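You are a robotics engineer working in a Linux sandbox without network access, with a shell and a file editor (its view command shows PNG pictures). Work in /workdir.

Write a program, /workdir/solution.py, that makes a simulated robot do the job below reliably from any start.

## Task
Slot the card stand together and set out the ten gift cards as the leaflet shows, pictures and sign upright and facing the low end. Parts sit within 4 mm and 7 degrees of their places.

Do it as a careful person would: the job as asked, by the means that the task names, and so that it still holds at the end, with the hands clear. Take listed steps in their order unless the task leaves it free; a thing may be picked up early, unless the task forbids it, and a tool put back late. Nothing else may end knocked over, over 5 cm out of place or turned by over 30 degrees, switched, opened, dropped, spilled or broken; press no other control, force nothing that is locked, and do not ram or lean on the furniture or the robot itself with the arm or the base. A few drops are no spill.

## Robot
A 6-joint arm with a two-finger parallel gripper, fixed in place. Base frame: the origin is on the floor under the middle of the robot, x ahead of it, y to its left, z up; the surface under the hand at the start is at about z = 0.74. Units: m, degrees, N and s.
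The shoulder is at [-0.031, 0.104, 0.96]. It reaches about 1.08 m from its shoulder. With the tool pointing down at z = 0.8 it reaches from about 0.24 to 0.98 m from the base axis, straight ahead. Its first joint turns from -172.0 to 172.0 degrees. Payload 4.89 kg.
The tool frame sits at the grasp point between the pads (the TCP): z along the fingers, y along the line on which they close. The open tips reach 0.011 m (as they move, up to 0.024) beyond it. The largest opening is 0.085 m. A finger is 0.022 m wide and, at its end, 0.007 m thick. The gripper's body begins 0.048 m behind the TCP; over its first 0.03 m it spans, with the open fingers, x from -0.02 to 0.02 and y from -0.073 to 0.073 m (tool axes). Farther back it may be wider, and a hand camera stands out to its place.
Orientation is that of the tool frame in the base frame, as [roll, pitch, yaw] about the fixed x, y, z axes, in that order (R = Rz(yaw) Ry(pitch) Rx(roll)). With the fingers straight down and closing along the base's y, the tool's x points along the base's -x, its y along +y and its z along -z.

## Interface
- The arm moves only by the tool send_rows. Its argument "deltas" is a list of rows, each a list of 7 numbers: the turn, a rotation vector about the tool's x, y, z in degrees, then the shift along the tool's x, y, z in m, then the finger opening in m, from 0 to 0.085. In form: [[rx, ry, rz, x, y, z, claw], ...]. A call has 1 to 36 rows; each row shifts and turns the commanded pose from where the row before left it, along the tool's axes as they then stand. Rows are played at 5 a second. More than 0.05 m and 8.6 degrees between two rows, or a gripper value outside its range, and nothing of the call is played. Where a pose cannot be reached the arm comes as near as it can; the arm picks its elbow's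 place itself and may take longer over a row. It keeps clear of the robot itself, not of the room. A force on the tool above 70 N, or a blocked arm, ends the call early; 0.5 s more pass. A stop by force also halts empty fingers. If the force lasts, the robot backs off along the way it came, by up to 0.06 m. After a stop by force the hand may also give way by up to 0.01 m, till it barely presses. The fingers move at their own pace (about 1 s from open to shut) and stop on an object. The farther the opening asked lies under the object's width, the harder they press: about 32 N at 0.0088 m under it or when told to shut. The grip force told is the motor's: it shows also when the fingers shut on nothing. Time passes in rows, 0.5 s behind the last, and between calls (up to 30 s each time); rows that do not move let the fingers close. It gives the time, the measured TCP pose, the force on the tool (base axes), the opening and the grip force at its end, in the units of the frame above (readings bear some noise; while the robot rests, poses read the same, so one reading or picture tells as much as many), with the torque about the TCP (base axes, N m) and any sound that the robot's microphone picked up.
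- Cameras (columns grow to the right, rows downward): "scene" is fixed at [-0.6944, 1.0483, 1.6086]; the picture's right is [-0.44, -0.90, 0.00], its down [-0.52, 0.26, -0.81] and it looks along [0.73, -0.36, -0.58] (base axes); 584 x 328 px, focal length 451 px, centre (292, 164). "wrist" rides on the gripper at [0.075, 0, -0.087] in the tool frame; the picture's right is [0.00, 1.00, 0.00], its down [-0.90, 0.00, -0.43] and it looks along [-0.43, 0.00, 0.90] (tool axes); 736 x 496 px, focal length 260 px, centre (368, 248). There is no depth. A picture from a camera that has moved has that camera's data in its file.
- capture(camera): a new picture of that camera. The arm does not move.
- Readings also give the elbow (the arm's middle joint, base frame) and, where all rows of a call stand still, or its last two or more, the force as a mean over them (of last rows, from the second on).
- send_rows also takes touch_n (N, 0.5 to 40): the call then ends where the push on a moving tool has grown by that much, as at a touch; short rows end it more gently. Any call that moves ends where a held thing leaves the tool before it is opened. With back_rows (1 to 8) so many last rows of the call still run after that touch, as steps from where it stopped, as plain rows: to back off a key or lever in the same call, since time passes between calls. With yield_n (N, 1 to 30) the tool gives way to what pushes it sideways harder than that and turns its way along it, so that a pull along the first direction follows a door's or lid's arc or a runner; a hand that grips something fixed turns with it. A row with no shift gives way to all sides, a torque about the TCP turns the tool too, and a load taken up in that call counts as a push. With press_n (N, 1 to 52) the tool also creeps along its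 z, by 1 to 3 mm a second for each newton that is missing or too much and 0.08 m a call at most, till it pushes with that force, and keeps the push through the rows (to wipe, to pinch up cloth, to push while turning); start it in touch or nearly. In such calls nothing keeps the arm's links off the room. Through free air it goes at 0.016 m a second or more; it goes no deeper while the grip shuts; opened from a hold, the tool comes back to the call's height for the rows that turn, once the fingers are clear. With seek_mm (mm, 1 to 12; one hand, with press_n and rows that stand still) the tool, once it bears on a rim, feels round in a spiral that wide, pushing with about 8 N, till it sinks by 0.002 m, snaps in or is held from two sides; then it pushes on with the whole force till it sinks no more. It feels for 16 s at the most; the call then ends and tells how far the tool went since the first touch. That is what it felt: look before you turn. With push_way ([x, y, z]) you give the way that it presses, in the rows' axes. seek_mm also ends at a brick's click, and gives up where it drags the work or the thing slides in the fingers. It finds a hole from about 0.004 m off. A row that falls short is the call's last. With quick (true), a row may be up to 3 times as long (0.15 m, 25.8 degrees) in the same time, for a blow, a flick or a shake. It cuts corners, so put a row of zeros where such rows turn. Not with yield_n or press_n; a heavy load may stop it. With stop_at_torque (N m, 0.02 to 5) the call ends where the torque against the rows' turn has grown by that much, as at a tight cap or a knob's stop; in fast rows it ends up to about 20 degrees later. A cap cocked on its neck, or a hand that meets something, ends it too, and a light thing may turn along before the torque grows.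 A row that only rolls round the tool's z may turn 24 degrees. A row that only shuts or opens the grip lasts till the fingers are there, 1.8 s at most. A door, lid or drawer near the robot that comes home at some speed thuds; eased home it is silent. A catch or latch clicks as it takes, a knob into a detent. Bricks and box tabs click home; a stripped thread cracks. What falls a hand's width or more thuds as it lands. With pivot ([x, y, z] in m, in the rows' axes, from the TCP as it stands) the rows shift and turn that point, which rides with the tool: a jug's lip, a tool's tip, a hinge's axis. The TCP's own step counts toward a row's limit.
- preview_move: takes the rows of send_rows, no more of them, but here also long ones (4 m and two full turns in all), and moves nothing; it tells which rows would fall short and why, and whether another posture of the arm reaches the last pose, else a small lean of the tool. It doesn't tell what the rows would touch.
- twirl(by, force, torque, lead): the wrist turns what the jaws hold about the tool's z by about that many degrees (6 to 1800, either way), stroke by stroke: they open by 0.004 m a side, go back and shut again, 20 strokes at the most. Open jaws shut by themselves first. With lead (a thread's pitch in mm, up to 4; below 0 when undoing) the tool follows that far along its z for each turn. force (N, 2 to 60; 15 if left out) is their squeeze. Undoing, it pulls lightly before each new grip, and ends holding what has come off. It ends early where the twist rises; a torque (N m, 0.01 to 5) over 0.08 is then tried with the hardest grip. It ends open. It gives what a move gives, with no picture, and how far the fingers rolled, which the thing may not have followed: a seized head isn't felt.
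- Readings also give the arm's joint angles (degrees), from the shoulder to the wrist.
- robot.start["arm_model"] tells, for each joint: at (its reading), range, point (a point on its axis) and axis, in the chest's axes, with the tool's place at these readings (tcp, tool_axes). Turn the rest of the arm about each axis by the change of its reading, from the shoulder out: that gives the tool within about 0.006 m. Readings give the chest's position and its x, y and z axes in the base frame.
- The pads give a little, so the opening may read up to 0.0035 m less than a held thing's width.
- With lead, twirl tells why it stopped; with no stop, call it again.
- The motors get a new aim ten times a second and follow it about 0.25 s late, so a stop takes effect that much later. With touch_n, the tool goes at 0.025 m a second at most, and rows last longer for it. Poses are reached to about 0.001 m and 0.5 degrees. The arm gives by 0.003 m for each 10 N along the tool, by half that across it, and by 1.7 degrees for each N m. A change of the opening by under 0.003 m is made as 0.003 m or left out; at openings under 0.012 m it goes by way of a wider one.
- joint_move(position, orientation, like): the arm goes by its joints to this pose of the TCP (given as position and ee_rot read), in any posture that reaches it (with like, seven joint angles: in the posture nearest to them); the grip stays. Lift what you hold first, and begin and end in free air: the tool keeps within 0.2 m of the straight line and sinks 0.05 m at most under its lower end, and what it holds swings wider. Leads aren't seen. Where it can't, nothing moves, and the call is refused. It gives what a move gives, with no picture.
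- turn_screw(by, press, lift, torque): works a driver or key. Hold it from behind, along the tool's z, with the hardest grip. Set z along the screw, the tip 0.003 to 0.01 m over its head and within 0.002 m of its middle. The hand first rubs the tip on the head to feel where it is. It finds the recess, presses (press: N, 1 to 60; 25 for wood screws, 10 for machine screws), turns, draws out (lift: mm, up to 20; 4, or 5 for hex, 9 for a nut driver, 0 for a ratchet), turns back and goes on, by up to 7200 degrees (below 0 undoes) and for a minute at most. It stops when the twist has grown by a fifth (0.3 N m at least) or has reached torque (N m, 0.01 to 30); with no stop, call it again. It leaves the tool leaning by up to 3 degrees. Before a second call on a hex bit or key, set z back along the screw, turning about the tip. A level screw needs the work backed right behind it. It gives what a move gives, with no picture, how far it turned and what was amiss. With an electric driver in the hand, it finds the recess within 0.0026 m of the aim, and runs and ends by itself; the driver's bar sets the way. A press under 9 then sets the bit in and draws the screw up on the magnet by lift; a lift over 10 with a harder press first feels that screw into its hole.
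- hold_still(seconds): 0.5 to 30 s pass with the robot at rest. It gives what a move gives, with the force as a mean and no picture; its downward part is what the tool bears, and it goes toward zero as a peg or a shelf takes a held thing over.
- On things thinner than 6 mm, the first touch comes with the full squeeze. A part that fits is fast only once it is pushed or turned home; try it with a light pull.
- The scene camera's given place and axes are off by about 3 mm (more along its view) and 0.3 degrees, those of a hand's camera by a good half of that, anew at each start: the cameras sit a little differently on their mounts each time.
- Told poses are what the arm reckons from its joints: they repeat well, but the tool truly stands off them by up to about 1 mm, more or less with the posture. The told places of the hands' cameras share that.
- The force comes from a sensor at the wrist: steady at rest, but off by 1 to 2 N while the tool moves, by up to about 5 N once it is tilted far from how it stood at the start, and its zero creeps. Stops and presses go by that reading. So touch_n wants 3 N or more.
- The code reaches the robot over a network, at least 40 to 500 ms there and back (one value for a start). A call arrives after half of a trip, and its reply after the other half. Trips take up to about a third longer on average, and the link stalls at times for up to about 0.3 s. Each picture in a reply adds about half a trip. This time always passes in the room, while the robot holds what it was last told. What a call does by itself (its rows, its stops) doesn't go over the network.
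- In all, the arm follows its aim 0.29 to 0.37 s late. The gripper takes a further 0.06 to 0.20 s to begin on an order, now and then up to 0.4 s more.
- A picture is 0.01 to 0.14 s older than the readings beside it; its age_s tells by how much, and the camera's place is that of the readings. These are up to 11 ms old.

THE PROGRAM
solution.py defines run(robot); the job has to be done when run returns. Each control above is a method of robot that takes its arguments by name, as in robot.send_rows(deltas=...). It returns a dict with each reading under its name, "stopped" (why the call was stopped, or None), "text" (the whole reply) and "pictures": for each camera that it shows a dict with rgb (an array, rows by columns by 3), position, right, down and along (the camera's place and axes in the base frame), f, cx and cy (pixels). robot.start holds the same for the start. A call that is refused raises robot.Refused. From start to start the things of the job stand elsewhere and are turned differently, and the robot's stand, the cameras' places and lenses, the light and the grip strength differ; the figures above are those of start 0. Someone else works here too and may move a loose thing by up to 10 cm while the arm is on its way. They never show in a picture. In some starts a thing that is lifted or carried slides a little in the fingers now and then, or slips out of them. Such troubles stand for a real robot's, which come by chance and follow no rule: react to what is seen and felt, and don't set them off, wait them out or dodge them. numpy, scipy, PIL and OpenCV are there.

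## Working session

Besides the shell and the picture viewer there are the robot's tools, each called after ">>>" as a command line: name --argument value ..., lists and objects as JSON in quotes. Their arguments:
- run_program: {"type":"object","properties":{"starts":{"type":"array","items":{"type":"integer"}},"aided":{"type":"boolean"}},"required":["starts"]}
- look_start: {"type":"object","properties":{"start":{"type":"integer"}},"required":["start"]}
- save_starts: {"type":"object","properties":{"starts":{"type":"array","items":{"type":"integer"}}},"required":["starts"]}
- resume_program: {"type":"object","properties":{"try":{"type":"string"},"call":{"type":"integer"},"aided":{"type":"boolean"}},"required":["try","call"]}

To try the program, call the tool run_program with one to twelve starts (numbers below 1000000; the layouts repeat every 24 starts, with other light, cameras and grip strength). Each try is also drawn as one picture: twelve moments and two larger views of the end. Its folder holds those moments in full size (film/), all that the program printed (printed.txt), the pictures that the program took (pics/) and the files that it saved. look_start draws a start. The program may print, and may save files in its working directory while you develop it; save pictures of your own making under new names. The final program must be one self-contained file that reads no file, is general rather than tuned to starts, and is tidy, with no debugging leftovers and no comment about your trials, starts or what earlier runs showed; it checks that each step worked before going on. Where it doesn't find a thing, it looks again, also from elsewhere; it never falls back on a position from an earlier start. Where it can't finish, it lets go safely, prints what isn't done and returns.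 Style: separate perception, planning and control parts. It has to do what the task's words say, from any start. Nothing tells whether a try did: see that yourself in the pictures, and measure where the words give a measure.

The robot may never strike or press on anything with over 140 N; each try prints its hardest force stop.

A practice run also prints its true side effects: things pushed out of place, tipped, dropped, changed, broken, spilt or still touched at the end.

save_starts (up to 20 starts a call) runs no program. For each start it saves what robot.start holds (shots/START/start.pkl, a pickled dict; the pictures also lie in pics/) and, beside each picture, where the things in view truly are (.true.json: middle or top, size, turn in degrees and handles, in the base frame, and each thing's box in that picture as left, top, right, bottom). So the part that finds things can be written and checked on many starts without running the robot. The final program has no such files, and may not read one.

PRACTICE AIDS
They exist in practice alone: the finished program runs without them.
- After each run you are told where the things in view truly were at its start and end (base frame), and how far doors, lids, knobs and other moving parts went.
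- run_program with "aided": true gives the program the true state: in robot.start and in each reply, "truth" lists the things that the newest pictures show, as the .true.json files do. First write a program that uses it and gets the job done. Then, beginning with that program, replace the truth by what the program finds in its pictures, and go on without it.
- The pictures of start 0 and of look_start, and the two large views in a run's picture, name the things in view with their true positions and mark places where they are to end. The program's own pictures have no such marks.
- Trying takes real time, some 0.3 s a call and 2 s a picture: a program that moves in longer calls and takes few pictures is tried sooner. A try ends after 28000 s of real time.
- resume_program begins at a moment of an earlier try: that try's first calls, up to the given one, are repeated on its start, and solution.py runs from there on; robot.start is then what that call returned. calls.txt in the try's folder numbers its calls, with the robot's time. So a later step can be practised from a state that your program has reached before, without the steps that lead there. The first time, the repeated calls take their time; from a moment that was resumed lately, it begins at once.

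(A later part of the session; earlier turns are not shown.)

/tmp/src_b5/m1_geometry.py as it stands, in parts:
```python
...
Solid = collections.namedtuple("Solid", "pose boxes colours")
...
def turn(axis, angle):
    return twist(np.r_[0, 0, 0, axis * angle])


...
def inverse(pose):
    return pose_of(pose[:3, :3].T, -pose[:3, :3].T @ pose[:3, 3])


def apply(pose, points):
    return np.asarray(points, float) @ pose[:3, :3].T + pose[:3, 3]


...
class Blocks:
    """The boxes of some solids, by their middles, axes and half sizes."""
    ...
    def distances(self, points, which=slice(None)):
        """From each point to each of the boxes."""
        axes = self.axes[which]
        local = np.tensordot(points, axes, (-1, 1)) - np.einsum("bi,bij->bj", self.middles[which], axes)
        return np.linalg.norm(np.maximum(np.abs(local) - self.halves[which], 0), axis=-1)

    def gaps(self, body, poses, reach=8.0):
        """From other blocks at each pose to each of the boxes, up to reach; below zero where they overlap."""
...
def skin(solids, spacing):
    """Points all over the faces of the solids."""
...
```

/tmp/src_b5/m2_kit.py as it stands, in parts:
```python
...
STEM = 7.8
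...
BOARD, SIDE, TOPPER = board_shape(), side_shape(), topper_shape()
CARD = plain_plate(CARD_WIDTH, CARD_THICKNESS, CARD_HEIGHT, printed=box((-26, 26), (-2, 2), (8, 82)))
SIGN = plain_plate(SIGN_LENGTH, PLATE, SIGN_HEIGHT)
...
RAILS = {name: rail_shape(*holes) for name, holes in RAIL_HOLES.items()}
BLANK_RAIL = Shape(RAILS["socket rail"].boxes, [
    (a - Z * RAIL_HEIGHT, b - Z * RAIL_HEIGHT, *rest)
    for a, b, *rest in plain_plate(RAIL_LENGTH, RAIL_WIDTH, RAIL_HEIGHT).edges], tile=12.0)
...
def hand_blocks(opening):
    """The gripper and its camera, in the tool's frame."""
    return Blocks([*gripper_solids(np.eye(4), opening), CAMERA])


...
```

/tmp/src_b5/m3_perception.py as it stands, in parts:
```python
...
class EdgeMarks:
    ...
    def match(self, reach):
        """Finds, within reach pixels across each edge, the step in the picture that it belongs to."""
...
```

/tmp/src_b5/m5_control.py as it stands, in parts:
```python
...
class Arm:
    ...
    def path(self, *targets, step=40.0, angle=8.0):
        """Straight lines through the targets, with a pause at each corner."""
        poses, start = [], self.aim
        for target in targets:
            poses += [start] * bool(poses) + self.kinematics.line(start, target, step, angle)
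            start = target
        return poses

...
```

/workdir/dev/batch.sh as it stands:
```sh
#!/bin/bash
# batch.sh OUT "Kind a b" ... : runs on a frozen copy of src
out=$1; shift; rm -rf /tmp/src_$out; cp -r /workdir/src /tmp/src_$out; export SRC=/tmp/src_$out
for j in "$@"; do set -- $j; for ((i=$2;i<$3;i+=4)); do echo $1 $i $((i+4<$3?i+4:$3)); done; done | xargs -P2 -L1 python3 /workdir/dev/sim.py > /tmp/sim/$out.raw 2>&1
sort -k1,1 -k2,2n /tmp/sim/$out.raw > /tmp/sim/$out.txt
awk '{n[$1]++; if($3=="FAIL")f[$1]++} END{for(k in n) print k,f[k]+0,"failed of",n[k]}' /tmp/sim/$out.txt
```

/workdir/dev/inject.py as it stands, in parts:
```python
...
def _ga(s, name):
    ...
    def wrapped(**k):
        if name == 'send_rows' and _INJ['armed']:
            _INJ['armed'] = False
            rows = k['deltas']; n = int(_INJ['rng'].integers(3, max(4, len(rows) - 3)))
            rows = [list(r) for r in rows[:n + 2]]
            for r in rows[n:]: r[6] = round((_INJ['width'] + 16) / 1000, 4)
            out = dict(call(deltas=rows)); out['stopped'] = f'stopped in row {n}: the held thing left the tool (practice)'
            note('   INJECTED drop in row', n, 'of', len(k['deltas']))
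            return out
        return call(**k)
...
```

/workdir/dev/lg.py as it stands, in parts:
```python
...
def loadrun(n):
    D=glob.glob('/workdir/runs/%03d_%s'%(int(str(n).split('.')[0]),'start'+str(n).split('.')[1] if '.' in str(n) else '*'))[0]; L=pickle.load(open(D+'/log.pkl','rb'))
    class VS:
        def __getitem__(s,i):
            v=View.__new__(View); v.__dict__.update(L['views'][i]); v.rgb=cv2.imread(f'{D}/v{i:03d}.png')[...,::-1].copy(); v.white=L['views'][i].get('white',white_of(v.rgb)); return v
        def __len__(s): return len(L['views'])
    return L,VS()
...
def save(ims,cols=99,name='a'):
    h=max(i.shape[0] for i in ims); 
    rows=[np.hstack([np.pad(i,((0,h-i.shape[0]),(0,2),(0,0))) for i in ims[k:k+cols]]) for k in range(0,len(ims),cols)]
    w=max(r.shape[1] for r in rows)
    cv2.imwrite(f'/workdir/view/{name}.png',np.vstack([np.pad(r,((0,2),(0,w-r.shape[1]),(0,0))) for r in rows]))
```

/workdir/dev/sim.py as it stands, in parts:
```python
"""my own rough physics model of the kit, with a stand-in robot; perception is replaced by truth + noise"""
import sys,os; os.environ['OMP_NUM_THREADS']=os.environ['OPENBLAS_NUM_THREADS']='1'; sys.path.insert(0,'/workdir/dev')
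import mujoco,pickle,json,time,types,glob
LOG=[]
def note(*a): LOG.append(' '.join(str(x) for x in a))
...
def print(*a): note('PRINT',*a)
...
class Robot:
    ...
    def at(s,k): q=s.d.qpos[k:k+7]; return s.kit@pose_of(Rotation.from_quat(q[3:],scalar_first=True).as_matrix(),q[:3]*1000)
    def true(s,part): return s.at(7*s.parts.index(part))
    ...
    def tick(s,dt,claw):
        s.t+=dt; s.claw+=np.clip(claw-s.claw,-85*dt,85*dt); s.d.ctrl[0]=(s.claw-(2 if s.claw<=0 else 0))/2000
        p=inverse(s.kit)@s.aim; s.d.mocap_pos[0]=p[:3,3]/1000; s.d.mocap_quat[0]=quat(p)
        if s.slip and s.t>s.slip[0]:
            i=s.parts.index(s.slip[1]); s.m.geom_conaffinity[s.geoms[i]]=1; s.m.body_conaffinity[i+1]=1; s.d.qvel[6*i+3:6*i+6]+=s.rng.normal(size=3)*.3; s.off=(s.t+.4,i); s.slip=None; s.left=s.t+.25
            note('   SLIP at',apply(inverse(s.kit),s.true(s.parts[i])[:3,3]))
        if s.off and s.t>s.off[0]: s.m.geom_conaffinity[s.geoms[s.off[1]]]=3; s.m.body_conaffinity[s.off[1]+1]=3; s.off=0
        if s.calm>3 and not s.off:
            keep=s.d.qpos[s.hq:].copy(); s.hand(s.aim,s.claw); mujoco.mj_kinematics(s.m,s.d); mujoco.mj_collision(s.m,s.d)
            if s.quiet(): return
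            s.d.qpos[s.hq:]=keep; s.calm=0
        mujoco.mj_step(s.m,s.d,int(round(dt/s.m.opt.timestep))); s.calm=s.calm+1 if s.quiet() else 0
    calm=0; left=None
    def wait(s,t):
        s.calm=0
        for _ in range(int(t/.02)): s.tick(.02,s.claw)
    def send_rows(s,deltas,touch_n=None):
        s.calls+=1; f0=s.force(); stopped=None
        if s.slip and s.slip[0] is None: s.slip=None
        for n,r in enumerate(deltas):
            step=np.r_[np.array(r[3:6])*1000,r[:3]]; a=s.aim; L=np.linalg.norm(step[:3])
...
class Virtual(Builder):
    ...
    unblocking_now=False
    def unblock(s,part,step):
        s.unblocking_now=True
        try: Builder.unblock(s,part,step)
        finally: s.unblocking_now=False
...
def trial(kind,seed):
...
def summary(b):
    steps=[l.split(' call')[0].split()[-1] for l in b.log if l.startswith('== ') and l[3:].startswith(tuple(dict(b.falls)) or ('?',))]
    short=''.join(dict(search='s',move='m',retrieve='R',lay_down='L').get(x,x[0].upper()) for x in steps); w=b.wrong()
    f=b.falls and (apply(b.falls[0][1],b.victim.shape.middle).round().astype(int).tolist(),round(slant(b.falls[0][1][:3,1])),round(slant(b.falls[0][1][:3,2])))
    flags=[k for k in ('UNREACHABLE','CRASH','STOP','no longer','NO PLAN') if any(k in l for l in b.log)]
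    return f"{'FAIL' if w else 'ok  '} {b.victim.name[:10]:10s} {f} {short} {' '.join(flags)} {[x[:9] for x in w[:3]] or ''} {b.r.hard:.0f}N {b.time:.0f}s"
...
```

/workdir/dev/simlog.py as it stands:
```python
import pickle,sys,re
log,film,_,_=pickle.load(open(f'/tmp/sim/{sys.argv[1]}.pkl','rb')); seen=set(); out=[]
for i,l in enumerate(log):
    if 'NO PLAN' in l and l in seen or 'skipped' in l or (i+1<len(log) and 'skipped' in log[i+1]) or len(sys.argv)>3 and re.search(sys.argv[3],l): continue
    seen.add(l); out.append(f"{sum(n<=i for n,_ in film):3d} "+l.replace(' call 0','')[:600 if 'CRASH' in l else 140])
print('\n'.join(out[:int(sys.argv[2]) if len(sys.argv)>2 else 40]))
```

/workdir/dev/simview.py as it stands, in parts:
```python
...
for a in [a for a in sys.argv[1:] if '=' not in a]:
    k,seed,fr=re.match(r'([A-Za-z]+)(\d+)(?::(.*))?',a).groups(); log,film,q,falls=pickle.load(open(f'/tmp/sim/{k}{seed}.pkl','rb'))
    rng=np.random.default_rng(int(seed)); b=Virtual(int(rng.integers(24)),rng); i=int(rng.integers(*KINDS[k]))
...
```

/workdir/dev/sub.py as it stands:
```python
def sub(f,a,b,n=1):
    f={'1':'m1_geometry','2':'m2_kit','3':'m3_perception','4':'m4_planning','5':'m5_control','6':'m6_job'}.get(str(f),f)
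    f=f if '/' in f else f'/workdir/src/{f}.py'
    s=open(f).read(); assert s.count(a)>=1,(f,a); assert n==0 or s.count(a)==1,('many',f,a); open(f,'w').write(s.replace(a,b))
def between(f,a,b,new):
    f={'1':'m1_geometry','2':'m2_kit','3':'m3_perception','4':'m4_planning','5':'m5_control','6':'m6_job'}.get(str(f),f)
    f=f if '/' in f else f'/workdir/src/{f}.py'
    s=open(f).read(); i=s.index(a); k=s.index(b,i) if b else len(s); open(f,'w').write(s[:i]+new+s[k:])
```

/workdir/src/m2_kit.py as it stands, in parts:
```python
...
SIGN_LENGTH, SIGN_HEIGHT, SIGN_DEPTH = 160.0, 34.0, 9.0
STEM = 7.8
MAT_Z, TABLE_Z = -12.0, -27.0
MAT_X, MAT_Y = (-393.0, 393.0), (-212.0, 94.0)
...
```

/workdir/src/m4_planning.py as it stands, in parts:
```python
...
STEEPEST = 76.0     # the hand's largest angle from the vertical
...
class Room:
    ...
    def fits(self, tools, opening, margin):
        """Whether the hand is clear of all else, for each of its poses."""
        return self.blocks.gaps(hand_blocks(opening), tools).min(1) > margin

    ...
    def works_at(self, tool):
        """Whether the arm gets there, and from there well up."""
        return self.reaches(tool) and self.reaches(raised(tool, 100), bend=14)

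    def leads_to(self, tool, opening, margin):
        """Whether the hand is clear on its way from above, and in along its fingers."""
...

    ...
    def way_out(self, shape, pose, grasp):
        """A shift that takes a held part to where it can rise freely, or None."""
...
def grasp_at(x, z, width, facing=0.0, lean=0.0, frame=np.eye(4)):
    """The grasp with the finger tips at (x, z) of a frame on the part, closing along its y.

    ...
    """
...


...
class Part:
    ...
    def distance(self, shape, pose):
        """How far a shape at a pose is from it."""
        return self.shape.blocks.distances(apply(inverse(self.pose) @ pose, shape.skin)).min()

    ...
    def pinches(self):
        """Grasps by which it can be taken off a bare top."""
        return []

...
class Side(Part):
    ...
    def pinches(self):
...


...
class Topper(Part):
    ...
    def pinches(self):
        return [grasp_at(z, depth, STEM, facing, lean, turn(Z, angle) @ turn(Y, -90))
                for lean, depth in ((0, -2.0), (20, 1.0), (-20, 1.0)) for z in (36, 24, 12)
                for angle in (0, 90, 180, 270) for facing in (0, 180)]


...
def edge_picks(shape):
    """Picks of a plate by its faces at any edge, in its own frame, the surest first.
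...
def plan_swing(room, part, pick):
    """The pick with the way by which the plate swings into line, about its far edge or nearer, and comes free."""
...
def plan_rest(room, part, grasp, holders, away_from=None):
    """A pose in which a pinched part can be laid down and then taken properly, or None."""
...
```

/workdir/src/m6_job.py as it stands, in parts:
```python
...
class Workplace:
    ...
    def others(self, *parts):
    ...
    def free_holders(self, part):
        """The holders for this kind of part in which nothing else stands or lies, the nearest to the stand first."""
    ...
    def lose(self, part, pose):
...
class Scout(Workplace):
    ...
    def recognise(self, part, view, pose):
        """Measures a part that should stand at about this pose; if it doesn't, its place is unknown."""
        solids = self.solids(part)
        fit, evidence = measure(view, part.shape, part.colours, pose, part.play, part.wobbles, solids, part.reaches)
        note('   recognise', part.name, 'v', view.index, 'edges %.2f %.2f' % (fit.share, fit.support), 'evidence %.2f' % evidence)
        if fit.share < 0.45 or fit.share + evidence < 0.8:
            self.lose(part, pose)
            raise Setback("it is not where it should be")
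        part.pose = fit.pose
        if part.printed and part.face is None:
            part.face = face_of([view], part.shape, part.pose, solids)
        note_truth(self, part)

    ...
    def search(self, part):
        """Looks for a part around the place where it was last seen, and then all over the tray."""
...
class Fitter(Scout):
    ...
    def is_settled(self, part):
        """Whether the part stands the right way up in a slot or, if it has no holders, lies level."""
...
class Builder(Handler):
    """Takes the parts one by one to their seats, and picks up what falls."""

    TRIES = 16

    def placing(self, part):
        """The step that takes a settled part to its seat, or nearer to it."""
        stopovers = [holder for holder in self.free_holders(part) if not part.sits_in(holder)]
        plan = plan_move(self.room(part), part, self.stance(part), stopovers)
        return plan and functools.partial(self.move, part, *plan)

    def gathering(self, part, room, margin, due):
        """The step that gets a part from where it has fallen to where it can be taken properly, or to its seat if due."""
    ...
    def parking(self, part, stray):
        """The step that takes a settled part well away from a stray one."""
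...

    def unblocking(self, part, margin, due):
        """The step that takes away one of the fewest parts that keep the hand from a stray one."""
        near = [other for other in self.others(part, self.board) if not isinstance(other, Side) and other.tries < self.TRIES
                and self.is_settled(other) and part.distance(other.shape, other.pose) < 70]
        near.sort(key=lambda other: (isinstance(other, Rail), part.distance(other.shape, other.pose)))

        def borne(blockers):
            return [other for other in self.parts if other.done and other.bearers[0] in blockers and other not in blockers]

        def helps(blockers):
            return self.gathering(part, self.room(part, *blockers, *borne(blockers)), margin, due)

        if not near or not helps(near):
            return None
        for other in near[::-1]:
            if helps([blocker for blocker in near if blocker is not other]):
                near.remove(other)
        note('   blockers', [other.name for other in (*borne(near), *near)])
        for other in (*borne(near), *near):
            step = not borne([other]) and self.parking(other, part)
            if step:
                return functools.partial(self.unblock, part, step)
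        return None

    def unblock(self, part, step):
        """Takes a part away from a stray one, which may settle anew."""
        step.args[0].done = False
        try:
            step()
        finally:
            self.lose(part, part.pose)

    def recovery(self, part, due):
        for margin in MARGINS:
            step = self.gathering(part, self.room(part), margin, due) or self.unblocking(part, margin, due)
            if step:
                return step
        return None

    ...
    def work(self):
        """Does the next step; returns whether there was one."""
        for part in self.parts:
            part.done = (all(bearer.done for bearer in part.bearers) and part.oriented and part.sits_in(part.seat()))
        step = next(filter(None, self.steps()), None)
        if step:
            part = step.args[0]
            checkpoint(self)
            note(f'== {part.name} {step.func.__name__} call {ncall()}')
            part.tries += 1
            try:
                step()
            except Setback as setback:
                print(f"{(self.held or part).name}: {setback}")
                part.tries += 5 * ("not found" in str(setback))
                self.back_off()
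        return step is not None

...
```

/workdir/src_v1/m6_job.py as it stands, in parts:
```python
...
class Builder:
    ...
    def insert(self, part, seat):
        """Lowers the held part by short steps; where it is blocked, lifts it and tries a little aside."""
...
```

View /workdir/view/a.png

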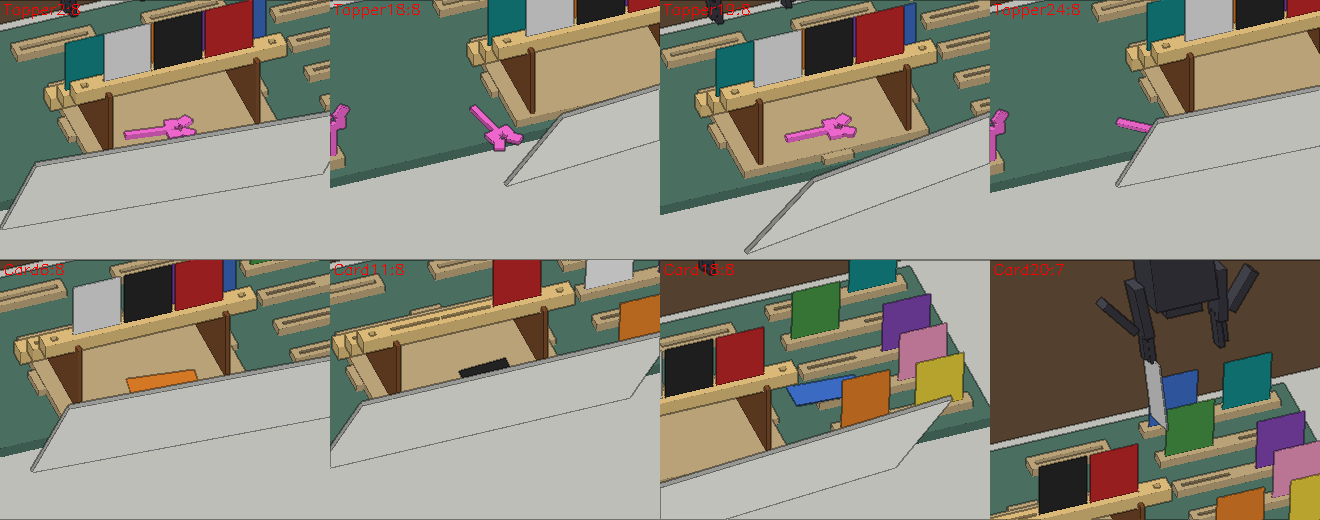

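```bash
cd /workdir && python3 - <<'EOF'
import sys; sys.path.insert(0,'dev')
from sub import *
sub(4,'''        """How far a shape at a pose is from it."""
        return self.shape.blocks.distances(apply(inverse(self.pose) @ pose, shape.skin)).min()''',
'''        """How far a shape at a pose is from it, seen from above."""
        own, other = apply(self.pose, self.shape.skin[::3]), apply(pose, shape.skin[::3])
        return np.linalg.norm(own[:, None, :2] - other[:, :2], axis=2).min()''')
sub(4,'''        return [grasp_at(z, depth, STEM, facing, lean, turn(Z, angle) @ turn(Y, -90))
                for lean, depth in ((0, -2.0), (20, 1.0), (-20, 1.0)) for z in (36, 24, 12)
                for angle in (0, 90, 180, 270) for facing in (0, 180)]''',
'''        """By the stem; or across the wings."""
        holds = [(z, STEM, angle) for z in (36, 24, 12, 5) for angle in (0, 90, 180, 270)]
        holds += [(82, WINGSPAN, angle) for angle in (90, 270)]
        return [grasp_at(z, depth, width, facing, lean, turn(Z, angle) @ turn(Y, -90))
                for lean, depth in ((0, -2.0), (20, 1.6), (-20, 1.6), (38, 4.6), (-38, 4.6))
                for z, width, angle in holds for facing in (0, 180)]''')
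sub(2,"STEM = 7.8\n","STEM, WINGSPAN = 7.8, 43.0      # of a butterfly\n")
sub(6,"part.distance(other.shape, other.pose) < 70]","part.distance(other.shape, other.pose) < 85]")
EOF
cat > dev/why.py <<'EOF'
"""why.py Card18: state at the first NO PLAN"""
import sys; sys.path.insert(0,'/workdir/dev')
import sim; from sim import *
from builtins import print
k,seed=re.match(r'([A-Za-z]+)(\d+)',sys.argv[1]).groups()
orig=Builder.recovery
def rec(b,p,due):
    t0=time.time(); r=orig(b,p,due); print(p.name,r and r.func.__name__,'%.0fs'%(time.time()-t0),[l for l in LOG if 'blockers' in l][-1:])
    if r: return r
    near=[o for o in b.others(p,b.board) if not isinstance(o,Side)]
    for room,name in ((b.room(p),'all'),(b.room(p,*near),'bare')):
        if p.stands:
            picks=edge_picks(p.shape); c=collections.Counter()
            for q in picks:
                t=p.pose@q.tool
                if -t[2,2]<np.cos(np.radians(STEEPEST)): continue
                why='fits' if not room.fits(t,q.opening,.3)[0] else 'leads' if not room.leads_to(t,q.opening,.3) else 'reach' if not room.works_at(t) else 'swing' if not plan_swing(room,p,q._replace(start=p.pose,tool=t)) else 'OK'
                c[why]+=1
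            print(name,dict(c))
        c=collections.Counter()
        for g in p.pinches():
            t=p.pose@g.tool
            if -t[2,2]<.25: continue
            c['fits' if not room.fits(t,g.width,.2)[0] else 'leads' if not room.leads_to(t,g.width+2*p.gaps[-1],.3) else 'reach' if not room.works_at(t) else 'out' if room.way_out(p.shape,p.pose,g) is None else 'rest' if plan_rest(room,p,g,b.free_holders(p)) is None else 'OK']+=1
        print(name,'pinches',dict(c))
    sys.exit()
Builder.recovery=rec
print(summary(trial(k,int(seed))))
EOF
for t in Card18 Card6 Card11; do python3 dev/why.py $t; done > /tmp/w1.txt & for t in Topper18 Topper24 Topper2 Rail13; do python3 dev/why.py $t; done > /tmp/w2.txt; wait; cat /tmp/w1.txt /tmp/w2.txt
```

```text
blue card None 2s []
all {'fits': 1105, 'reach': 1}
all pinches {}
bare {'fits': 922, 'reach': 180, 'OK': 4}
bare pinches {}
orange card None 1s []
all {'fits': 1184}
all pinches {}
bare {'fits': 1184}
bare pinches {}
black card None 1s []
all {'fits': 1064}
all pinches {}
bare {'fits': 1064}
bare pinches {}
left butterfly unblock 4s ["   blockers ['blue card', 'purple card', 'orange card', 'teal card', 'four slot rail']"]
left butterfly unblock 1s ["   blockers ['purple card', 'orange card', 'teal card', 'four slot rail']"]
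left butterfly unblock 2s ["   blockers ['orange card', 'teal card', 'four slot rail']"]
left butterfly unblock 2s ["   blockers ['teal card', 'four slot rail']"]
left butterfly None 3s ["   blockers ['four slot rail']"]
all pinches {'fits': 49, 'reach': 1}
bare pinches {'fits': 35, 'reach': 8, 'OK': 7}
left butterfly unblock 5s ["   blockers ['red card', 'black card', 'white card', 'socket rail']"]
left butterfly unblock 2s ["   blockers ['black card', 'white card', 'socket rail']"]
left butterfly unblock 2s ["   blockers ['white card', 'socket rail']"]
left butterfly unblock 2s ["   blockers ['socket rail']"]
left butterfly lay_down 1s ["   blockers ['socket rail']"]
left butterfly move 0s ["   blockers ['socket rail']"]
socket rail lay_down 0s ["   blockers ['socket rail']"]
socket rail lay_down 0s ["   blockers ['socket rail']"]
socket rail lay_down 0s ["   blockers ['socket rail']"]
socket rail lay_down 0s ["   blockers ['socket rail']"]
socket rail lay_down 0s ["   blockers ['socket rail']"]
socket rail lay_down 0s ["   blockers ['socket rail']"]
socket rail lay_down 0s ["   blockers ['socket rail']"]
socket rail lay_down 0s ["   blockers ['socket rail']"]
FAIL left butte ([150, 82, -4], 20, 86) msUsUsUsUssLsmLsLsLsLsLsLsLsL  ['socket ra', 'red card', 'black car'] 28N 49s
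left butterfly unblock 8s ["   blockers ['red card', 'black card', 'white card', 'blue card', 'purple card', 'orange card', 'teal card', 'socket rail', 'four slot rail']"]
left butterfly unblock 2s ["   blockers ['black card', 'white card', 'blue card', 'purple card', 'orange card', 'teal card', 'socket rail', 'four slot rail']"]
left butterfly unblock 3s ["   blockers ['white card', 'blue card', 'purple card', 'orange card', 'teal card', 'socket rail', 'four slot rail']"]
left butterfly unblock 2s ["   blockers ['blue card', 'purple card', 'orange card', 'teal card', 'socket rail', 'four slot rail']"]
left butterfly unblock 2s ["   blockers ['purple card', 'orange card', 'teal card', 'socket rail', 'four slot rail']"]
left butterfly unblock 2s ["   blockers ['orange card', 'teal card', 'socket rail', 'four slot rail']"]
left butterfly unblock 2s ["   blockers ['teal card', 'socket rail', 'four slot rail']"]
FAIL left butte ([18, 56, 4], 180, 90) msUsUsUsUsUsUsUs  ['left butt'] 28N 45s
three slot rail move 0s []
three slot rail unblock 1s ["   blockers ['four slot rail', 'socket rail']"]
three slot rail unblock 1s ["   blockers ['four slot rail']"]
three slot rail lay_down 0s ["   blockers ['four slot rail']"]
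ok   three slot ([0, -34, 21], 100, 10) msmsUssUssLsmmm   27N 40s
```

```bash
cd /workdir && python3 - <<'EOF'
import sys; sys.path.insert(0,'dev')
from sub import *
between(6,"    def unblocking(self","    def unblock(self",'''    def unblocking(self, part, margin, due):
        """The step that takes away one of the fewest parts that keep the hand from a stray one."""
        near = [other for other in self.others(part, self.board)
                if self.can_spare(other) and part.distance(other.shape, other.pose) < 100]
        near.sort(key=lambda other: (isinstance(other, Rail), part.distance(other.shape, other.pose)))

        def helps(blockers):
            return self.gathering(part, self.room(part, *blockers), margin, due)

        if not near or not helps(near):
            return None
        for other in near[::-1]:
            if helps([blocker for blocker in near if blocker is not other]):
                near.remove(other)
        note('   blockers', [other.name for other in near])
        step = next(filter(None, (self.parking(other, part) for other in near)), None)
        return step and functools.partial(self.unblock, step.args[0], step, part)

    def can_spare(self, part):
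        """Whether the part can be taken away and put back: a rail can't, once cards stand on it or in front of it."""
        if isinstance(part, Side) or part.tries >= self.TRIES or not self.is_settled(part):
            return False
        return not (isinstance(part, Rail) and part.done and any(
            isinstance(card, Card) and card.done and card.bearers[0].place[1, 3] <= part.place[1, 3] for card in self.parts))

''')
between(6,"    def unblock(self","    def recovery",'''    def unblock(self, part, step, stray):
        """Takes a part away from a stray one, which may settle anew."""
        try:
            step()
        finally:
            self.lose(stray, stray.pose)

''')
sub(6,"            part.tries += 1\n","            part.tries += step.func != self.search\n")
sub(6,"    TRIES = 16","    TRIES = 12")
sub(6,'''part.tries += 5 * ("not found" in str(setback))''','''part.tries += 4 * (step.func == self.search)''')
sub('dev/sim.py',"    def unblock(s,part,step):","    def unblock(s,*a):")
sub('dev/sim.py',"Builder.unblock(s,part,step)","Builder.unblock(s,*a)")
sub('dev/sim.py',"if l.startswith('== ') and l[3:].startswith(tuple(dict(b.falls)) or ('?',))]","if l.startswith('== ') and (l[3:].startswith(tuple(dict(b.falls)) or ('?',)) or 'unblock' in l)]")
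EOF
python3 dev/simlog.py Card20 30 'lowered|feel|released|search$' | cut -c1-150 | head -24
```

```text
  0 == white card move
  1    grasp [  0.   0.  91. 180.   0.   0.] 30.0 way [-0. -0. 18.] 1 0
  4    gripped 1.6928802671818663 [ 0.   0.  -0.1]
  4       grip error [ 0.1  0.   0.1  0.   0.  -0. ]
  4    SLIP at [-235.  -59.    9.]
  5 PRINT white card: it slipped out of the fingers
  7 == white card search
  8    FOUND white card [-189.4 -120.5  111.7] normal slant 90 up slant 20
  8 == white card retrieve
  8    grasp [  0.   0.  87. 180.   0.   0.] 16.0 way [ 0.  0. 18.] 1 0
 11    gripped 0 [ 0.  -0.  -0.1]
 11 PRINT white card: the fingers did not close on it
 13 == white card search
 14    FOUND white card [-144.4 -182.9  111.4] normal slant 89 up slant 19
 14 == white card retrieve
 14    grasp [  0.   0.  87. 180.   0.   0.] 16.0 way [ 0.  0. 18.] 1 0
 17    gripped 0 [ 0.  -0.  -0.1]
 17 PRINT white card: the fingers did not close on it
 19 == white card search
 20    FOUND white card [ -98.8 -244.4  111.1] normal slant 90 up slant 20
 20 == white card retrieve
 20    grasp [  0.   0.  87. 180.   0.   0.] 16.0 way [ 0.  0. 18.] 1 0
 23    gripped 0 [ 0.  -0.  -0.1]
 23 PRINT white card: the fingers did not close on it
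```

```bash
cd /workdir && python3 - <<'EOF'
import sys; sys.path.insert(0,'dev')
from sub import *
sub('dev/sim.py',"        if s.off and s.t>s.off[0]: s.m","        if s.off and s.t>s.off[0] and s.apart(s.off[1]): s.m")
sub('dev/sim.py',"    calm=0; left=None","""    def apart(s,i): return Blocks([Solid(s.true(s.parts[i]),s.parts[i].shape.boxes,())]).gaps(hand_blocks(round(max(0,s.claw))),s.at(s.hq)).min()>1
    calm=0; left=None""")
EOF
(dev/batch.sh b6 "Card 40 200" > /tmp/b6.out 2>&1 &) ; cat dev/leafpos.py dev/t_found.py dev/lg.py; grep -c . dev/rec.sh; cat dev/rec.sh
```

```text
import pickle,numpy as np
def ray(s,u,v):
    p=pickle.load(open(f'shots/{s}/start.pkl','rb'))['pictures']['scene']
    return p['position'],p['along']+p['right']*(u-p['cx'])/p['f']+p['down']*(v-p['cy'])/p['f']
blue={7:(0.14,0.656),6:(0.07,0.656),1:(0.105,0.692),14:(0.07,0.727)}
a=np.radians(-45);R=np.array([[np.cos(a),np.sin(a),0],[-np.sin(a),np.cos(a),0],[0,0,1]])
obs={'TL':{7:(930-584,680-656),6:(104,708-656),1:(645-584,181),14:(1262-1168,63)},'TR':{7:(1063-584,740-656),1:(738-584,47),14:(1440-1168,12)},'BR':{7:(1010-584,837-656),1:(803-584,121),14:(1456-1168,119)}}
for k,o in obs.items():
    A=np.zeros((3,3));b=np.zeros(3)
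    for s,(u,v) in o.items():
        c,d=ray(s,u,v);c=R@(c-np.array([*blue[s],0]));d=R@d;d/=np.linalg.norm(d)
        M=np.eye(3)-np.outer(d,d);A+=M;b+=M@c
    print(k,np.linalg.solve(A,b).round(3))
"""t_found.py RUN.START:N ... : overlay of logged search results"""
import sys; sys.path.insert(0,'/workdir/dev')
from lg import *
SH=dict(CARD=CARD,SIGN=SIGN,SIDE=SIDE,TOPPER=TOPPER,BLANK_RAIL=BLANK_RAIL,**RAILS)
ims=[]
for a in sys.argv[1:]:
    r,n=a.split(':'); L,V=loadrun(r); f=L['found'][int(n)]; sol=[Solid(*s) for s in f['solids']]
    for i in (f['views']*4)[:4]:
        try: ims.append(overlay(V[i],SH[f['shape']],f['pose'],sol,pad=55,size=(330,240)))
        except Exception as e: ims.append(np.zeros((240,330,3),np.uint8))
save(ims,4)
"""helpers to load a run's log"""
import sys,glob,pickle; sys.path.insert(0,'/workdir/dev')
from core import *
import core; core.note=lambda *a:None
np.set_printoptions(precision=2,suppress=True,linewidth=200)
def loadrun(n):
    D=glob.glob('/workdir/runs/%03d_%s'%(int(str(n).split('.')[0]),'start'+str(n).split('.')[1] if '.' in str(n) else '*'))[0]; L=pickle.load(open(D+'/log.pkl','rb'))
    class VS:
        def __getitem__(s,i):
            v=View.__new__(View); v.__dict__.update(L['views'][i]); v.rgb=cv2.imread(f'{D}/v{i:03d}.png')[...,::-1].copy(); v.white=L['views'][i].get('white',white_of(v.rgb)); return v
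        def __len__(s): return len(L['views'])
    return L,VS()
def rectify(v,frame,ur,vr,s=8,grid=10,gain=1.3):
    "frame's x-z plane"
    U,V=np.meshgrid(np.arange(ur[0],ur[1],1/s),np.arange(vr[1],vr[0],-1/s))
    q=v.project(apply(frame,np.stack([U,0*U,V],-1)))[0].astype(np.float32)
    im=cv2.convertScaleAbs(cv2.remap(v.rgb[...,::-1].copy(),q[...,0],q[...,1],cv2.INTER_CUBIC),alpha=gain); ov=im.copy()
    if grid:
        for a in range(int(np.ceil(ur[0]/grid))*grid,int(ur[1]),grid):
            x=int((a-ur[0])*s); cv2.line(ov,(x,0),(x,im.shape[0]),(255,255,0),1)
            for i in (im,ov): cv2.putText(i,str(a),(x+2,12),0,0.4,(0,0,255),1)
        for a in range(int(np.ceil(vr[0]/grid))*grid,int(vr[1]),grid):
            y=int((vr[1]-a)*s); cv2.line(ov,(0,y),(im.shape[1],y),(255,255,0),1)
            for i in (im,ov): cv2.putText(i,str(a),(2,y-2),0,0.4,(0,0,255),1)
    return cv2.addWeighted(im,0.7,ov,0.3,0)
def overlay(v,shape,pose,solids=(),s=3,pad=25,gain=1.3,size=None):
    m=EdgeMarks(v,shape,pose,solids).match(2)
    allp=v.project(apply(pose,np.r_[shape.start,shape.end]))[0]
    P=m.pixels if len(m.pixels)>3 else allp
    lo=np.clip(P.min(0)-pad,0,None).astype(int); hi=np.minimum(P.max(0)+pad,v.rgb.shape[1::-1]).astype(int)
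    if size: s=min(size[0]/(hi-lo)[0],size[1]/(hi-lo)[1])
    im=cv2.convertScaleAbs(cv2.resize(v.rgb[lo[1]:hi[1],lo[0]:hi[0],::-1],None,fx=s,fy=s,interpolation=cv2.INTER_CUBIC),alpha=gain)
    r=m.misfit(pose)
    for p,e in zip(m.pixels,r):
        cv2.circle(im,tuple(np.round(((p-lo+.5)*s-.5)*16).astype(int)),20,(0,255,0) if abs(e)<.9 else (0,0,255),-1,cv2.LINE_AA,4)
    if size:
        out=np.zeros((size[1],size[0],3),np.uint8); im=im[:size[1],:size[0]]; out[:im.shape[0],:im.shape[1]]=im; im=out
    return im
def save(ims,cols=99,name='a'):
    h=max(i.shape[0] for i in ims); 
    rows=[np.hstack([np.pad(i,((0,h-i.shape[0]),(0,2),(0,0))) for i in ims[k:k+cols]]) for k in range(0,len(ims),cols)]
    w=max(r.shape[1] for r in rows)
    cv2.imwrite(f'/workdir/view/{name}.png',np.vstack([np.pad(r,((0,2),(0,w-r.shape[1]),(0,0))) for r in rows]))
4
#!/bin/bash
# rec.sh RUN.START : the recovery notes
r=${1%.*}; s=${1#*.}; f=/workdir/runs/$(printf %03d $r)_start$s/notes.txt
grep -E "^PRINT|FOUND|NO PLAN|INJECTED|== .* (retrieve|lay_down|nudge|drag|push)|orient|lifted|lowered|stand " $f | awk '!(/NO PLAN/ && seen[$0]++)' | cut -c1-${2:-170}
```

```bash
cd /workdir && ls runs | tr '\n' ' '; for r in 21.3 21.4 21.5 21.6 21.7 21.9; do echo "-- $r"; dev/rec.sh $r 175 | grep -E "FOUND|INJECTED" | sed 's/   FOUND//; s/normal slant/ns/; s/evidence/ev/; s/edges/ed/; s/call [0-9]* //; s/\.0//g; s/   INJECTED drop in/INJ/' | awk '{k=$2 $3; c[k]++; if (c[k]<=5 || /INJ/) print}' | cut -c1-135; done
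```

```text
002_start1 004_start0 005_start0 006_start6 007_start6 008_start6 009_start6 010_start6 011_start6 012_start6 013_start6 014_start6 015_start6 016_start0 016_start1 016_start2 016_start3 017_start0 017_start1 017_start2 017_start4 017_start5 017_start7 017_start8 017_start9 018_start3 018_start6 019_start0 019_start1 019_start2 019_start4 019_start5 019_start6 019_start8 019_start9 020_start8 021_start3 021_start4 021_start5 021_start6 021_start7 021_start9 -- 21.3
INJ row 3 of 11
#0 pink card v 48 mid [-315.  -66.    6.] ns 180 ed 0.97 ev 1.44 TRUE [([-314, -65, 6], 90)]
#1 pink card v 52 mid [-235.  -57.   36.] ns 92 ed 0.89 ev 1.13 TRUE [([-234, -56, 37], 2)]
INJ row 4 of 22
#2 sign v 74 mid [ 302. -118.   -9.] ns 3 ed 0.89 ev 0.99 TRUE [([303, -118, -8], 90)]
#3 sign v 78 mid [  -0. -165.    3.] ns 177 ed 0.88 ev 0.84 TRUE [([0, -164, 4], 90)]
#4 sign v 82 mid [  -4. -138.  -13.] ns 170 ed 0.82 ev 0.83 TRUE [([-0, -137, -2], 66)]
-- 21.4
#0 purple card v 37 mid [-337.  -57.   36.] ns 88 ed 0.77 ev 0.81 TRUE [([-337, -56, 36], 1)]
INJ row 7 of 11
#1 pink card v 53 mid [-237.  -56.   36.] ns 87 ed 0.88 ev 1.15 TRUE [([-237, -56, 35], 3)]
#2 pink card v 58 mid [-237.  -60.   36.] ns 89 ed 0.85 ev 14 TRUE [([-237, -59, 35], 0)]
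INJ row 11 of 27
#3 left butterfly v 74 mid [137.  70.   4.] ns 22 ed 0.85 ev 0.58 TRUE []
#4 left butterfly v 78 mid [136.  70.   1.] ns 165 ed 0.79 ev 0.56 TRUE []
INJ row 4 of 16
#5 right butterfly v 83 mid [260.  66.   4.] ns 90 ed 0.88 ev 0.91 TRUE []
INJ row 12 of 23
#6 sign v 88 mid [ 112. -116.   -2.] ns 173 ed 0.73 ev 0.95 TRUE [([112, -116, -1], 97)]
#7 sign v 92 mid [  -0. -165.    3.] ns 2 ed 0.87 ev 0.81 TRUE [([-1, -165, 3], 90)]
#8 sign v 96 mid [ 370. -122.    8.] ns 88 ed 0.90 ev 0.63 TRUE [([370, -121, 8], 0)]
-- 21.5
INJ row 7 of 15
#0 red card v 25 mid [-223.    9.    6.] ns 180 ed 0.95 ev 1.45 TRUE [([-223, 8, 5], 90)]
#1 red card v 29 mid [-223.    9.    6.] ns 0 ed 0.94 ev 1.42 TRUE [([-223, 8, 5], 90)]
INJ row 11 of 16
#2 blue card v 40 mid [-108. -100.    5.] ns 159 ed 0.88 ev 0.98 TRUE [([-108, -100, 4], 70)]
#3 blue card v 44 mid [-108. -100.    5.] ns 160 ed 0.86 ev 0.99 TRUE [([-108, -100, 4], 70)]
INJ row 6 of 11
#4 orange card v 56 mid [-237.  -63.   36.] ns 86 ed 0.75 ev 12 TRUE [([-237, -64, 35], 4)]
#5 socket rail v 60 mid [  0.  58. 102.] ns 90 ed 0.91 ev 0.18 TRUE [([0, 57, 102], 0)]
INJ row 8 of 18
#6 red card v 74 mid [-234. -120.   38.] ns 91 ed 0.79 ev 1.13 TRUE [([-234, -120, 36], 2)]
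#7 green card v 81 mid [-67. -49.  43.] ns 109 ed 0.88 ev 1.11 TRUE [([-68, -49, 42], 19)]
#8 green card v 85 mid [-66. -50.  42.] ns 68 ed 0.79 ev 1.16 TRUE [([-67, -50, 42], 22)]
#9 green card v 89 mid [-66. -50.  42.] ns 68 ed 0.82 ev 1.17 TRUE [([-67, -50, 42], 22)]
#10 green card v 93 mid [-66. -50.  42.] ns 68 ed 0.82 ev 1.18 TRUE [([-67, -50, 41], 22)]
#11 green card v 97 mid [-66. -50.  42.] ns 68 ed 0.79 ev 1.18 TRUE [([-67, -50, 41], 23)]
-- 21.6
INJ row 10 of 15
#0 red card v 25 mid [-95. 144.   0.] ns 143 ed 0.91 ev 1.43 TRUE [([-93, 144, 0], 127)]
#1 red card v 29 mid [-96. 144.   0.] ns 37 ed 0.89 ev 1.43 TRUE [([-93, 144, 0], 127)]
INJ row 4 of 16
#2 pink card v 52 mid [-274.  -66.    5.] ns 0 ed 0.90 ev 1.40 TRUE [([-272, -66, 4], 90)]
#3 pink card v 56 mid [-235.  -58.   36.] ns 92 ed 0.90 ev 1.14 TRUE [([-234, -57, 35], 178)]
INJ row 5 of 21
#4 sign v 75 mid [ 237. -108.  -11.] ns 3 ed 0.95 ev 10 TRUE [([238, -109, -10], 90)]
#5 sign v 79 mid [  -0. -165.    2.] ns 3 ed 0.93 ev 0.81 TRUE [([1, -165, 2], 90)]
#6 sign v 83 mid [  -0. -157.    3.] ns 177 ed 0.86 ev 0.86 TRUE [([2, -157, 2], 90)]
#7 sign v 87 mid [   1. -146.   -4.] ns 156 ed 0.71 ev 0.79 TRUE [([1, -145, -2], 57)]
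#8 sign v 91 mid [ 372. -120.    7.] ns 85 ed 0.86 ev 0.72 TRUE [([372, -121, 7], 180)]
-- 21.7
INJ row 4 of 16
#0 pink card v 46 mid [-285.   23.    5.] ns 180 ed 0.90 ev 10 TRUE [([-286, 23, 5], 90)]
#1 pink card v 50 mid [-285.   23.    6.] ns 180 ed 0.91 ev 0.95 TRUE [([-286, 23, 5], 90)]
#2 pink card v 54 mid [-285.   23.    6.] ns 180 ed 0.86 ev 0.99 TRUE [([-286, 23, 5], 90)]
#3 pink card v 58 mid [-285.   23.    6.] ns 180 ed 0.89 ev 0.95 TRUE [([-286, 23, 5], 90)]
#4 pink card v 62 mid [-285.   23.    6.] ns 0 ed 0.90 ev 0.98 TRUE [([-286, 23, 5], 90)]
INJ row 22 of 27
#5 left butterfly v 70 mid [ 94. 297.  35.] ns 39 ed 0.47 ev 0.42 TRUE []
#6 left butterfly v 74 mid [-190.  161.  180.] ns 126 ed 0.38 ev 0.79 TRUE []
#7 left butterfly v 76 mid [-273. -121.  184.] ns 74 ed 0.45 ev 05 TRUE []
#8 left butterfly v 80 mid [-80.  28.  30.] ns 19 ed 0.94 ev 0.96 TRUE []
#9 left butterfly v 84 mid [ 95. 103.   3.] ns 99 ed 0.85 ev 0.84 TRUE []
INJ row 12 of 16
#23 right butterfly v 136 mid [376. 279.   0.] ns 139 ed 0.42 ev 0.86 TRUE []
#24 right butterfly v 140 mid [224. 389. -46.] ns 55 ed 0.75 ev 0.61 TRUE []
#25 right butterfly v 142 mid [128.  57. 185.] ns 90 ed 00 ev 00 TRUE []
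#26 right butterfly v 146 mid [55. 25. 61.] ns 87 ed 0.50 ev 0.42 TRUE []
#27 right butterfly v 150 mid [-193.  261.   62.] ns 95 ed 0.50 ev 0.52 TRUE []
-- 21.9
#0 black card v 28 mid [-336. -120.   33.] ns 94 ed 0.52 ev 0.90 TRUE [([-336, -115, 36], 6)]
#1 black card v 32 mid [-335. -120.   32.] ns 95 ed 0.54 ev 0.99 TRUE [([-336, -115, 36], 6)]
#2 black card v 36 mid [-268. -269.   70.] ns 108 ed 0.43 ev 14 TRUE [([-336, -115, 36], 6)]
#3 black card v 40 mid [-335. -120.   37.] ns 91 ed 0.47 ev 0.70 TRUE [([-336, -115, 36], 6)]
#4 black card v 44 mid [-335. -119.   30.] ns 96 ed 0.64 ev 0.59 TRUE [([-336, -115, 36], 6)]
INJ row 4 of 16
#18 blue card v 107 mid [-214. -132.   29.] ns 67 ed 0.79 ev 0.89 TRUE [([-214, -131, 30], 23)]
#19 blue card v 111 mid [-214. -128.   31.] ns 107 ed 0.79 ev 0.84 TRUE [([-214, -127, 32], 17)]
#20 blue card v 115 mid [-213. -126.   32.] ns 104 ed 0.78 ev 0.79 TRUE [([-214, -124, 32], 14)]
#21 blue card v 119 mid [-213. -125.   32.] ns 76 ed 0.75 ev 0.76 TRUE [([-213, -124, 32], 14)]
#22 blue card v 123 mid [-212. -125.   32.] ns 104 ed 0.79 ev 0.75 TRUE [([-213, -124, 32], 14)]
INJ row 19 of 23
#23 orange card v 131 mid [29. 73. 55.] ns 100 ed 0.73 ev 11 TRUE [([29, 7, 108], 13)]
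INJ row 17 of 24
#24 teal card v 136 mid [46. -8. 44.] ns 98 ed 0.65 ev 0.69 TRUE [([46, -7, 45], 10)]
#25 teal card v 141 mid [-226.  -54.   43.] ns 96 ed 0.84 ev 0.96 TRUE [([-227, -53, 44], 18)]
#26 socket rail v 145 mid [-19.  20.  81.] ns 138 ed 0.55 ev 0.23 TRUE [([1, 63, 110], 46)]
#27 socket rail v 149 mid [-18.  19.  84.] ns 43 ed 0.59 ev 0.19 TRUE [([1, 63, 110], 43)]
#28 socket rail v 153 mid [  -5. -108.   -8.] ns 34 ed 0.66 ev 0.95 TRUE [([1, 63, 110], 43)]
#29 four slot rail v 157 mid [-52. -58.  21.] ns 64 ed 0.21 ev 0.18 TRUE [([-4, -108, 3], 11)]
#30 four slot rail v 161 mid [-63. -52.   5.] ns 83 ed 0.18 ev 0.13 TRUE [([-4, -108, 3], 11)]
#31 four slot rail v 165 mid [ -16. -109.    2.] ns 101 ed 0.86 ev 0.28 TRUE [([-4, -108, 3], 11)]
#32 four slot rail v 169 mid [  -3. -108.   11.] ns 81 ed 0.43 ev 0.11 TRUE [([-4, -108, 3], 11)]
#33 four slot rail v 173 mid [-21. -65.  11.] ns 3 ed 0.21 ev 0.20 TRUE [([-4, -108, 3], 11)]
INJ row 10 of 18
#52 pink card v 250 mid [-210.  -24.   19.] ns 90 ed 0.93 ev 0.91 TRUE [([-210, -22, 21], 90)]
#53 pink card v 254 mid [-210.  -24.   20.] ns 90 ed 0.96 ev 12 TRUE [([-210, -22, 21], 90)]
#54 pink card v 258 mid [ 189. -126.  -10.] ns 180 ed 0.93 ev 1.42 TRUE [([190, -125, -10], 90)]
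#55 pink card v 262 mid [ 189. -126.  -10.] ns 0 ed 0.83 ev 1.44 TRUE [([190, -125, -10], 90)]
```

```bash
cd /workdir && cat > dev/t_loose.py <<'EOF'
"""t_loose.py [regex] : re-run find_loose on logged searches, compare with the truth"""
import sys; sys.path.insert(0,'/workdir/dev')
import os; os.environ['OMP_NUM_THREADS']=os.environ['OPENBLAS_NUM_THREADS']='1'
from lg import *
import time
SH=dict(CARD=CARD,SIGN=SIGN,SIDE=SIDE,TOPPER=TOPPER,BLANK_RAIL=BLANK_RAIL,**RAILS)
def entries():
    for d in sorted(glob.glob('/workdir/runs/0*')):
        r='%d.%s'%(int(os.path.basename(d)[:3]),d.split('start')[1])
        if int(r.split('.')[0])<19 or not os.path.exists(d+'/log.pkl'): continue
        L,V=loadrun(r)
        for n,f in enumerate(L.get('found',[])): yield r,n,f,V
def true_mid(f):
    t=f['truth']; return (apply(inverse(f['kit']),np.array(t[0]['centre'])*1000),t[0]['tilt'],t[0]['yaw']) if t else None
if __name__=='__main__':
    last=None
    for r,n,f,V in entries():
        t=true_mid(f); key=(r,f['name'],None if t is None else tuple((t[0]/8).round()))
        if re.search(sys.argv[1],f['name']) and key!=last:
            sh=SH[f['shape']]; m=apply(inverse(f['kit'])@f['pose'],sh.middle)
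            print(f'{r}:{n}',f['name'],'place',np.round(f['place']),'found',m.round(),'true',t and (t[0].round(),t[1]))
        last=key
EOF
python3 dev/t_loose.py 'rail|side' | cut -c1-150
```

```text
19.0:0 four slot rail place [265. -49.  30.] found [293. -48.  16.] true (array([292., -48.,  16.]), 5)
19.8:0 three slot rail place [  2. -36.  30.] found [ 31. -40.  20.] true (array([ 29., -41.,  24.]), 18)
21.5:5 socket rail place [ 0. 56. 30.] found [  0.  58. 102.] true (array([  0.,  57., 102.]), 0)
21.9:26 socket rail place [ 1. 56. 30.] found [-19.  20.  81.] true (array([  1.,  63., 110.]), 46)
21.9:29 four slot rail place [ 1.  9. 30.] found [-52. -58.  21.] true (array([  -4., -108.,    3.]), 11)
```

```bash
cd /workdir && cat > /tmp/f.py <<'EOF'
import sys; sys.path.insert(0,'/workdir/dev')
from lg import *
ims=[]
for r in ('21.3','21.9'):
    L,V=loadrun(r); c=L['checkpoints'][max(L['checkpoints'])]
    row=[]
    for p in c['parts']:
        if p.get('face') is not None:
            f=np.nan_to_num(np.exp(p['face'])-.1,nan=.3)[::-1]; im=cv2.resize((np.clip(f,0,1.2)/1.2*255).astype(np.uint8)[...,::-1],None,fx=1.8,fy=1.8)
            row.append(np.pad(im,((0,150-im.shape[0]),(0,3),(0,0))))
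    ims.append(np.hstack(row))
save(ims,1)
EOF
python3 /tmp/f.py; cat /tmp/b6.out; wc -l /tmp/sim/b6.raw
```

```text
17 /tmp/sim/b6.raw
```

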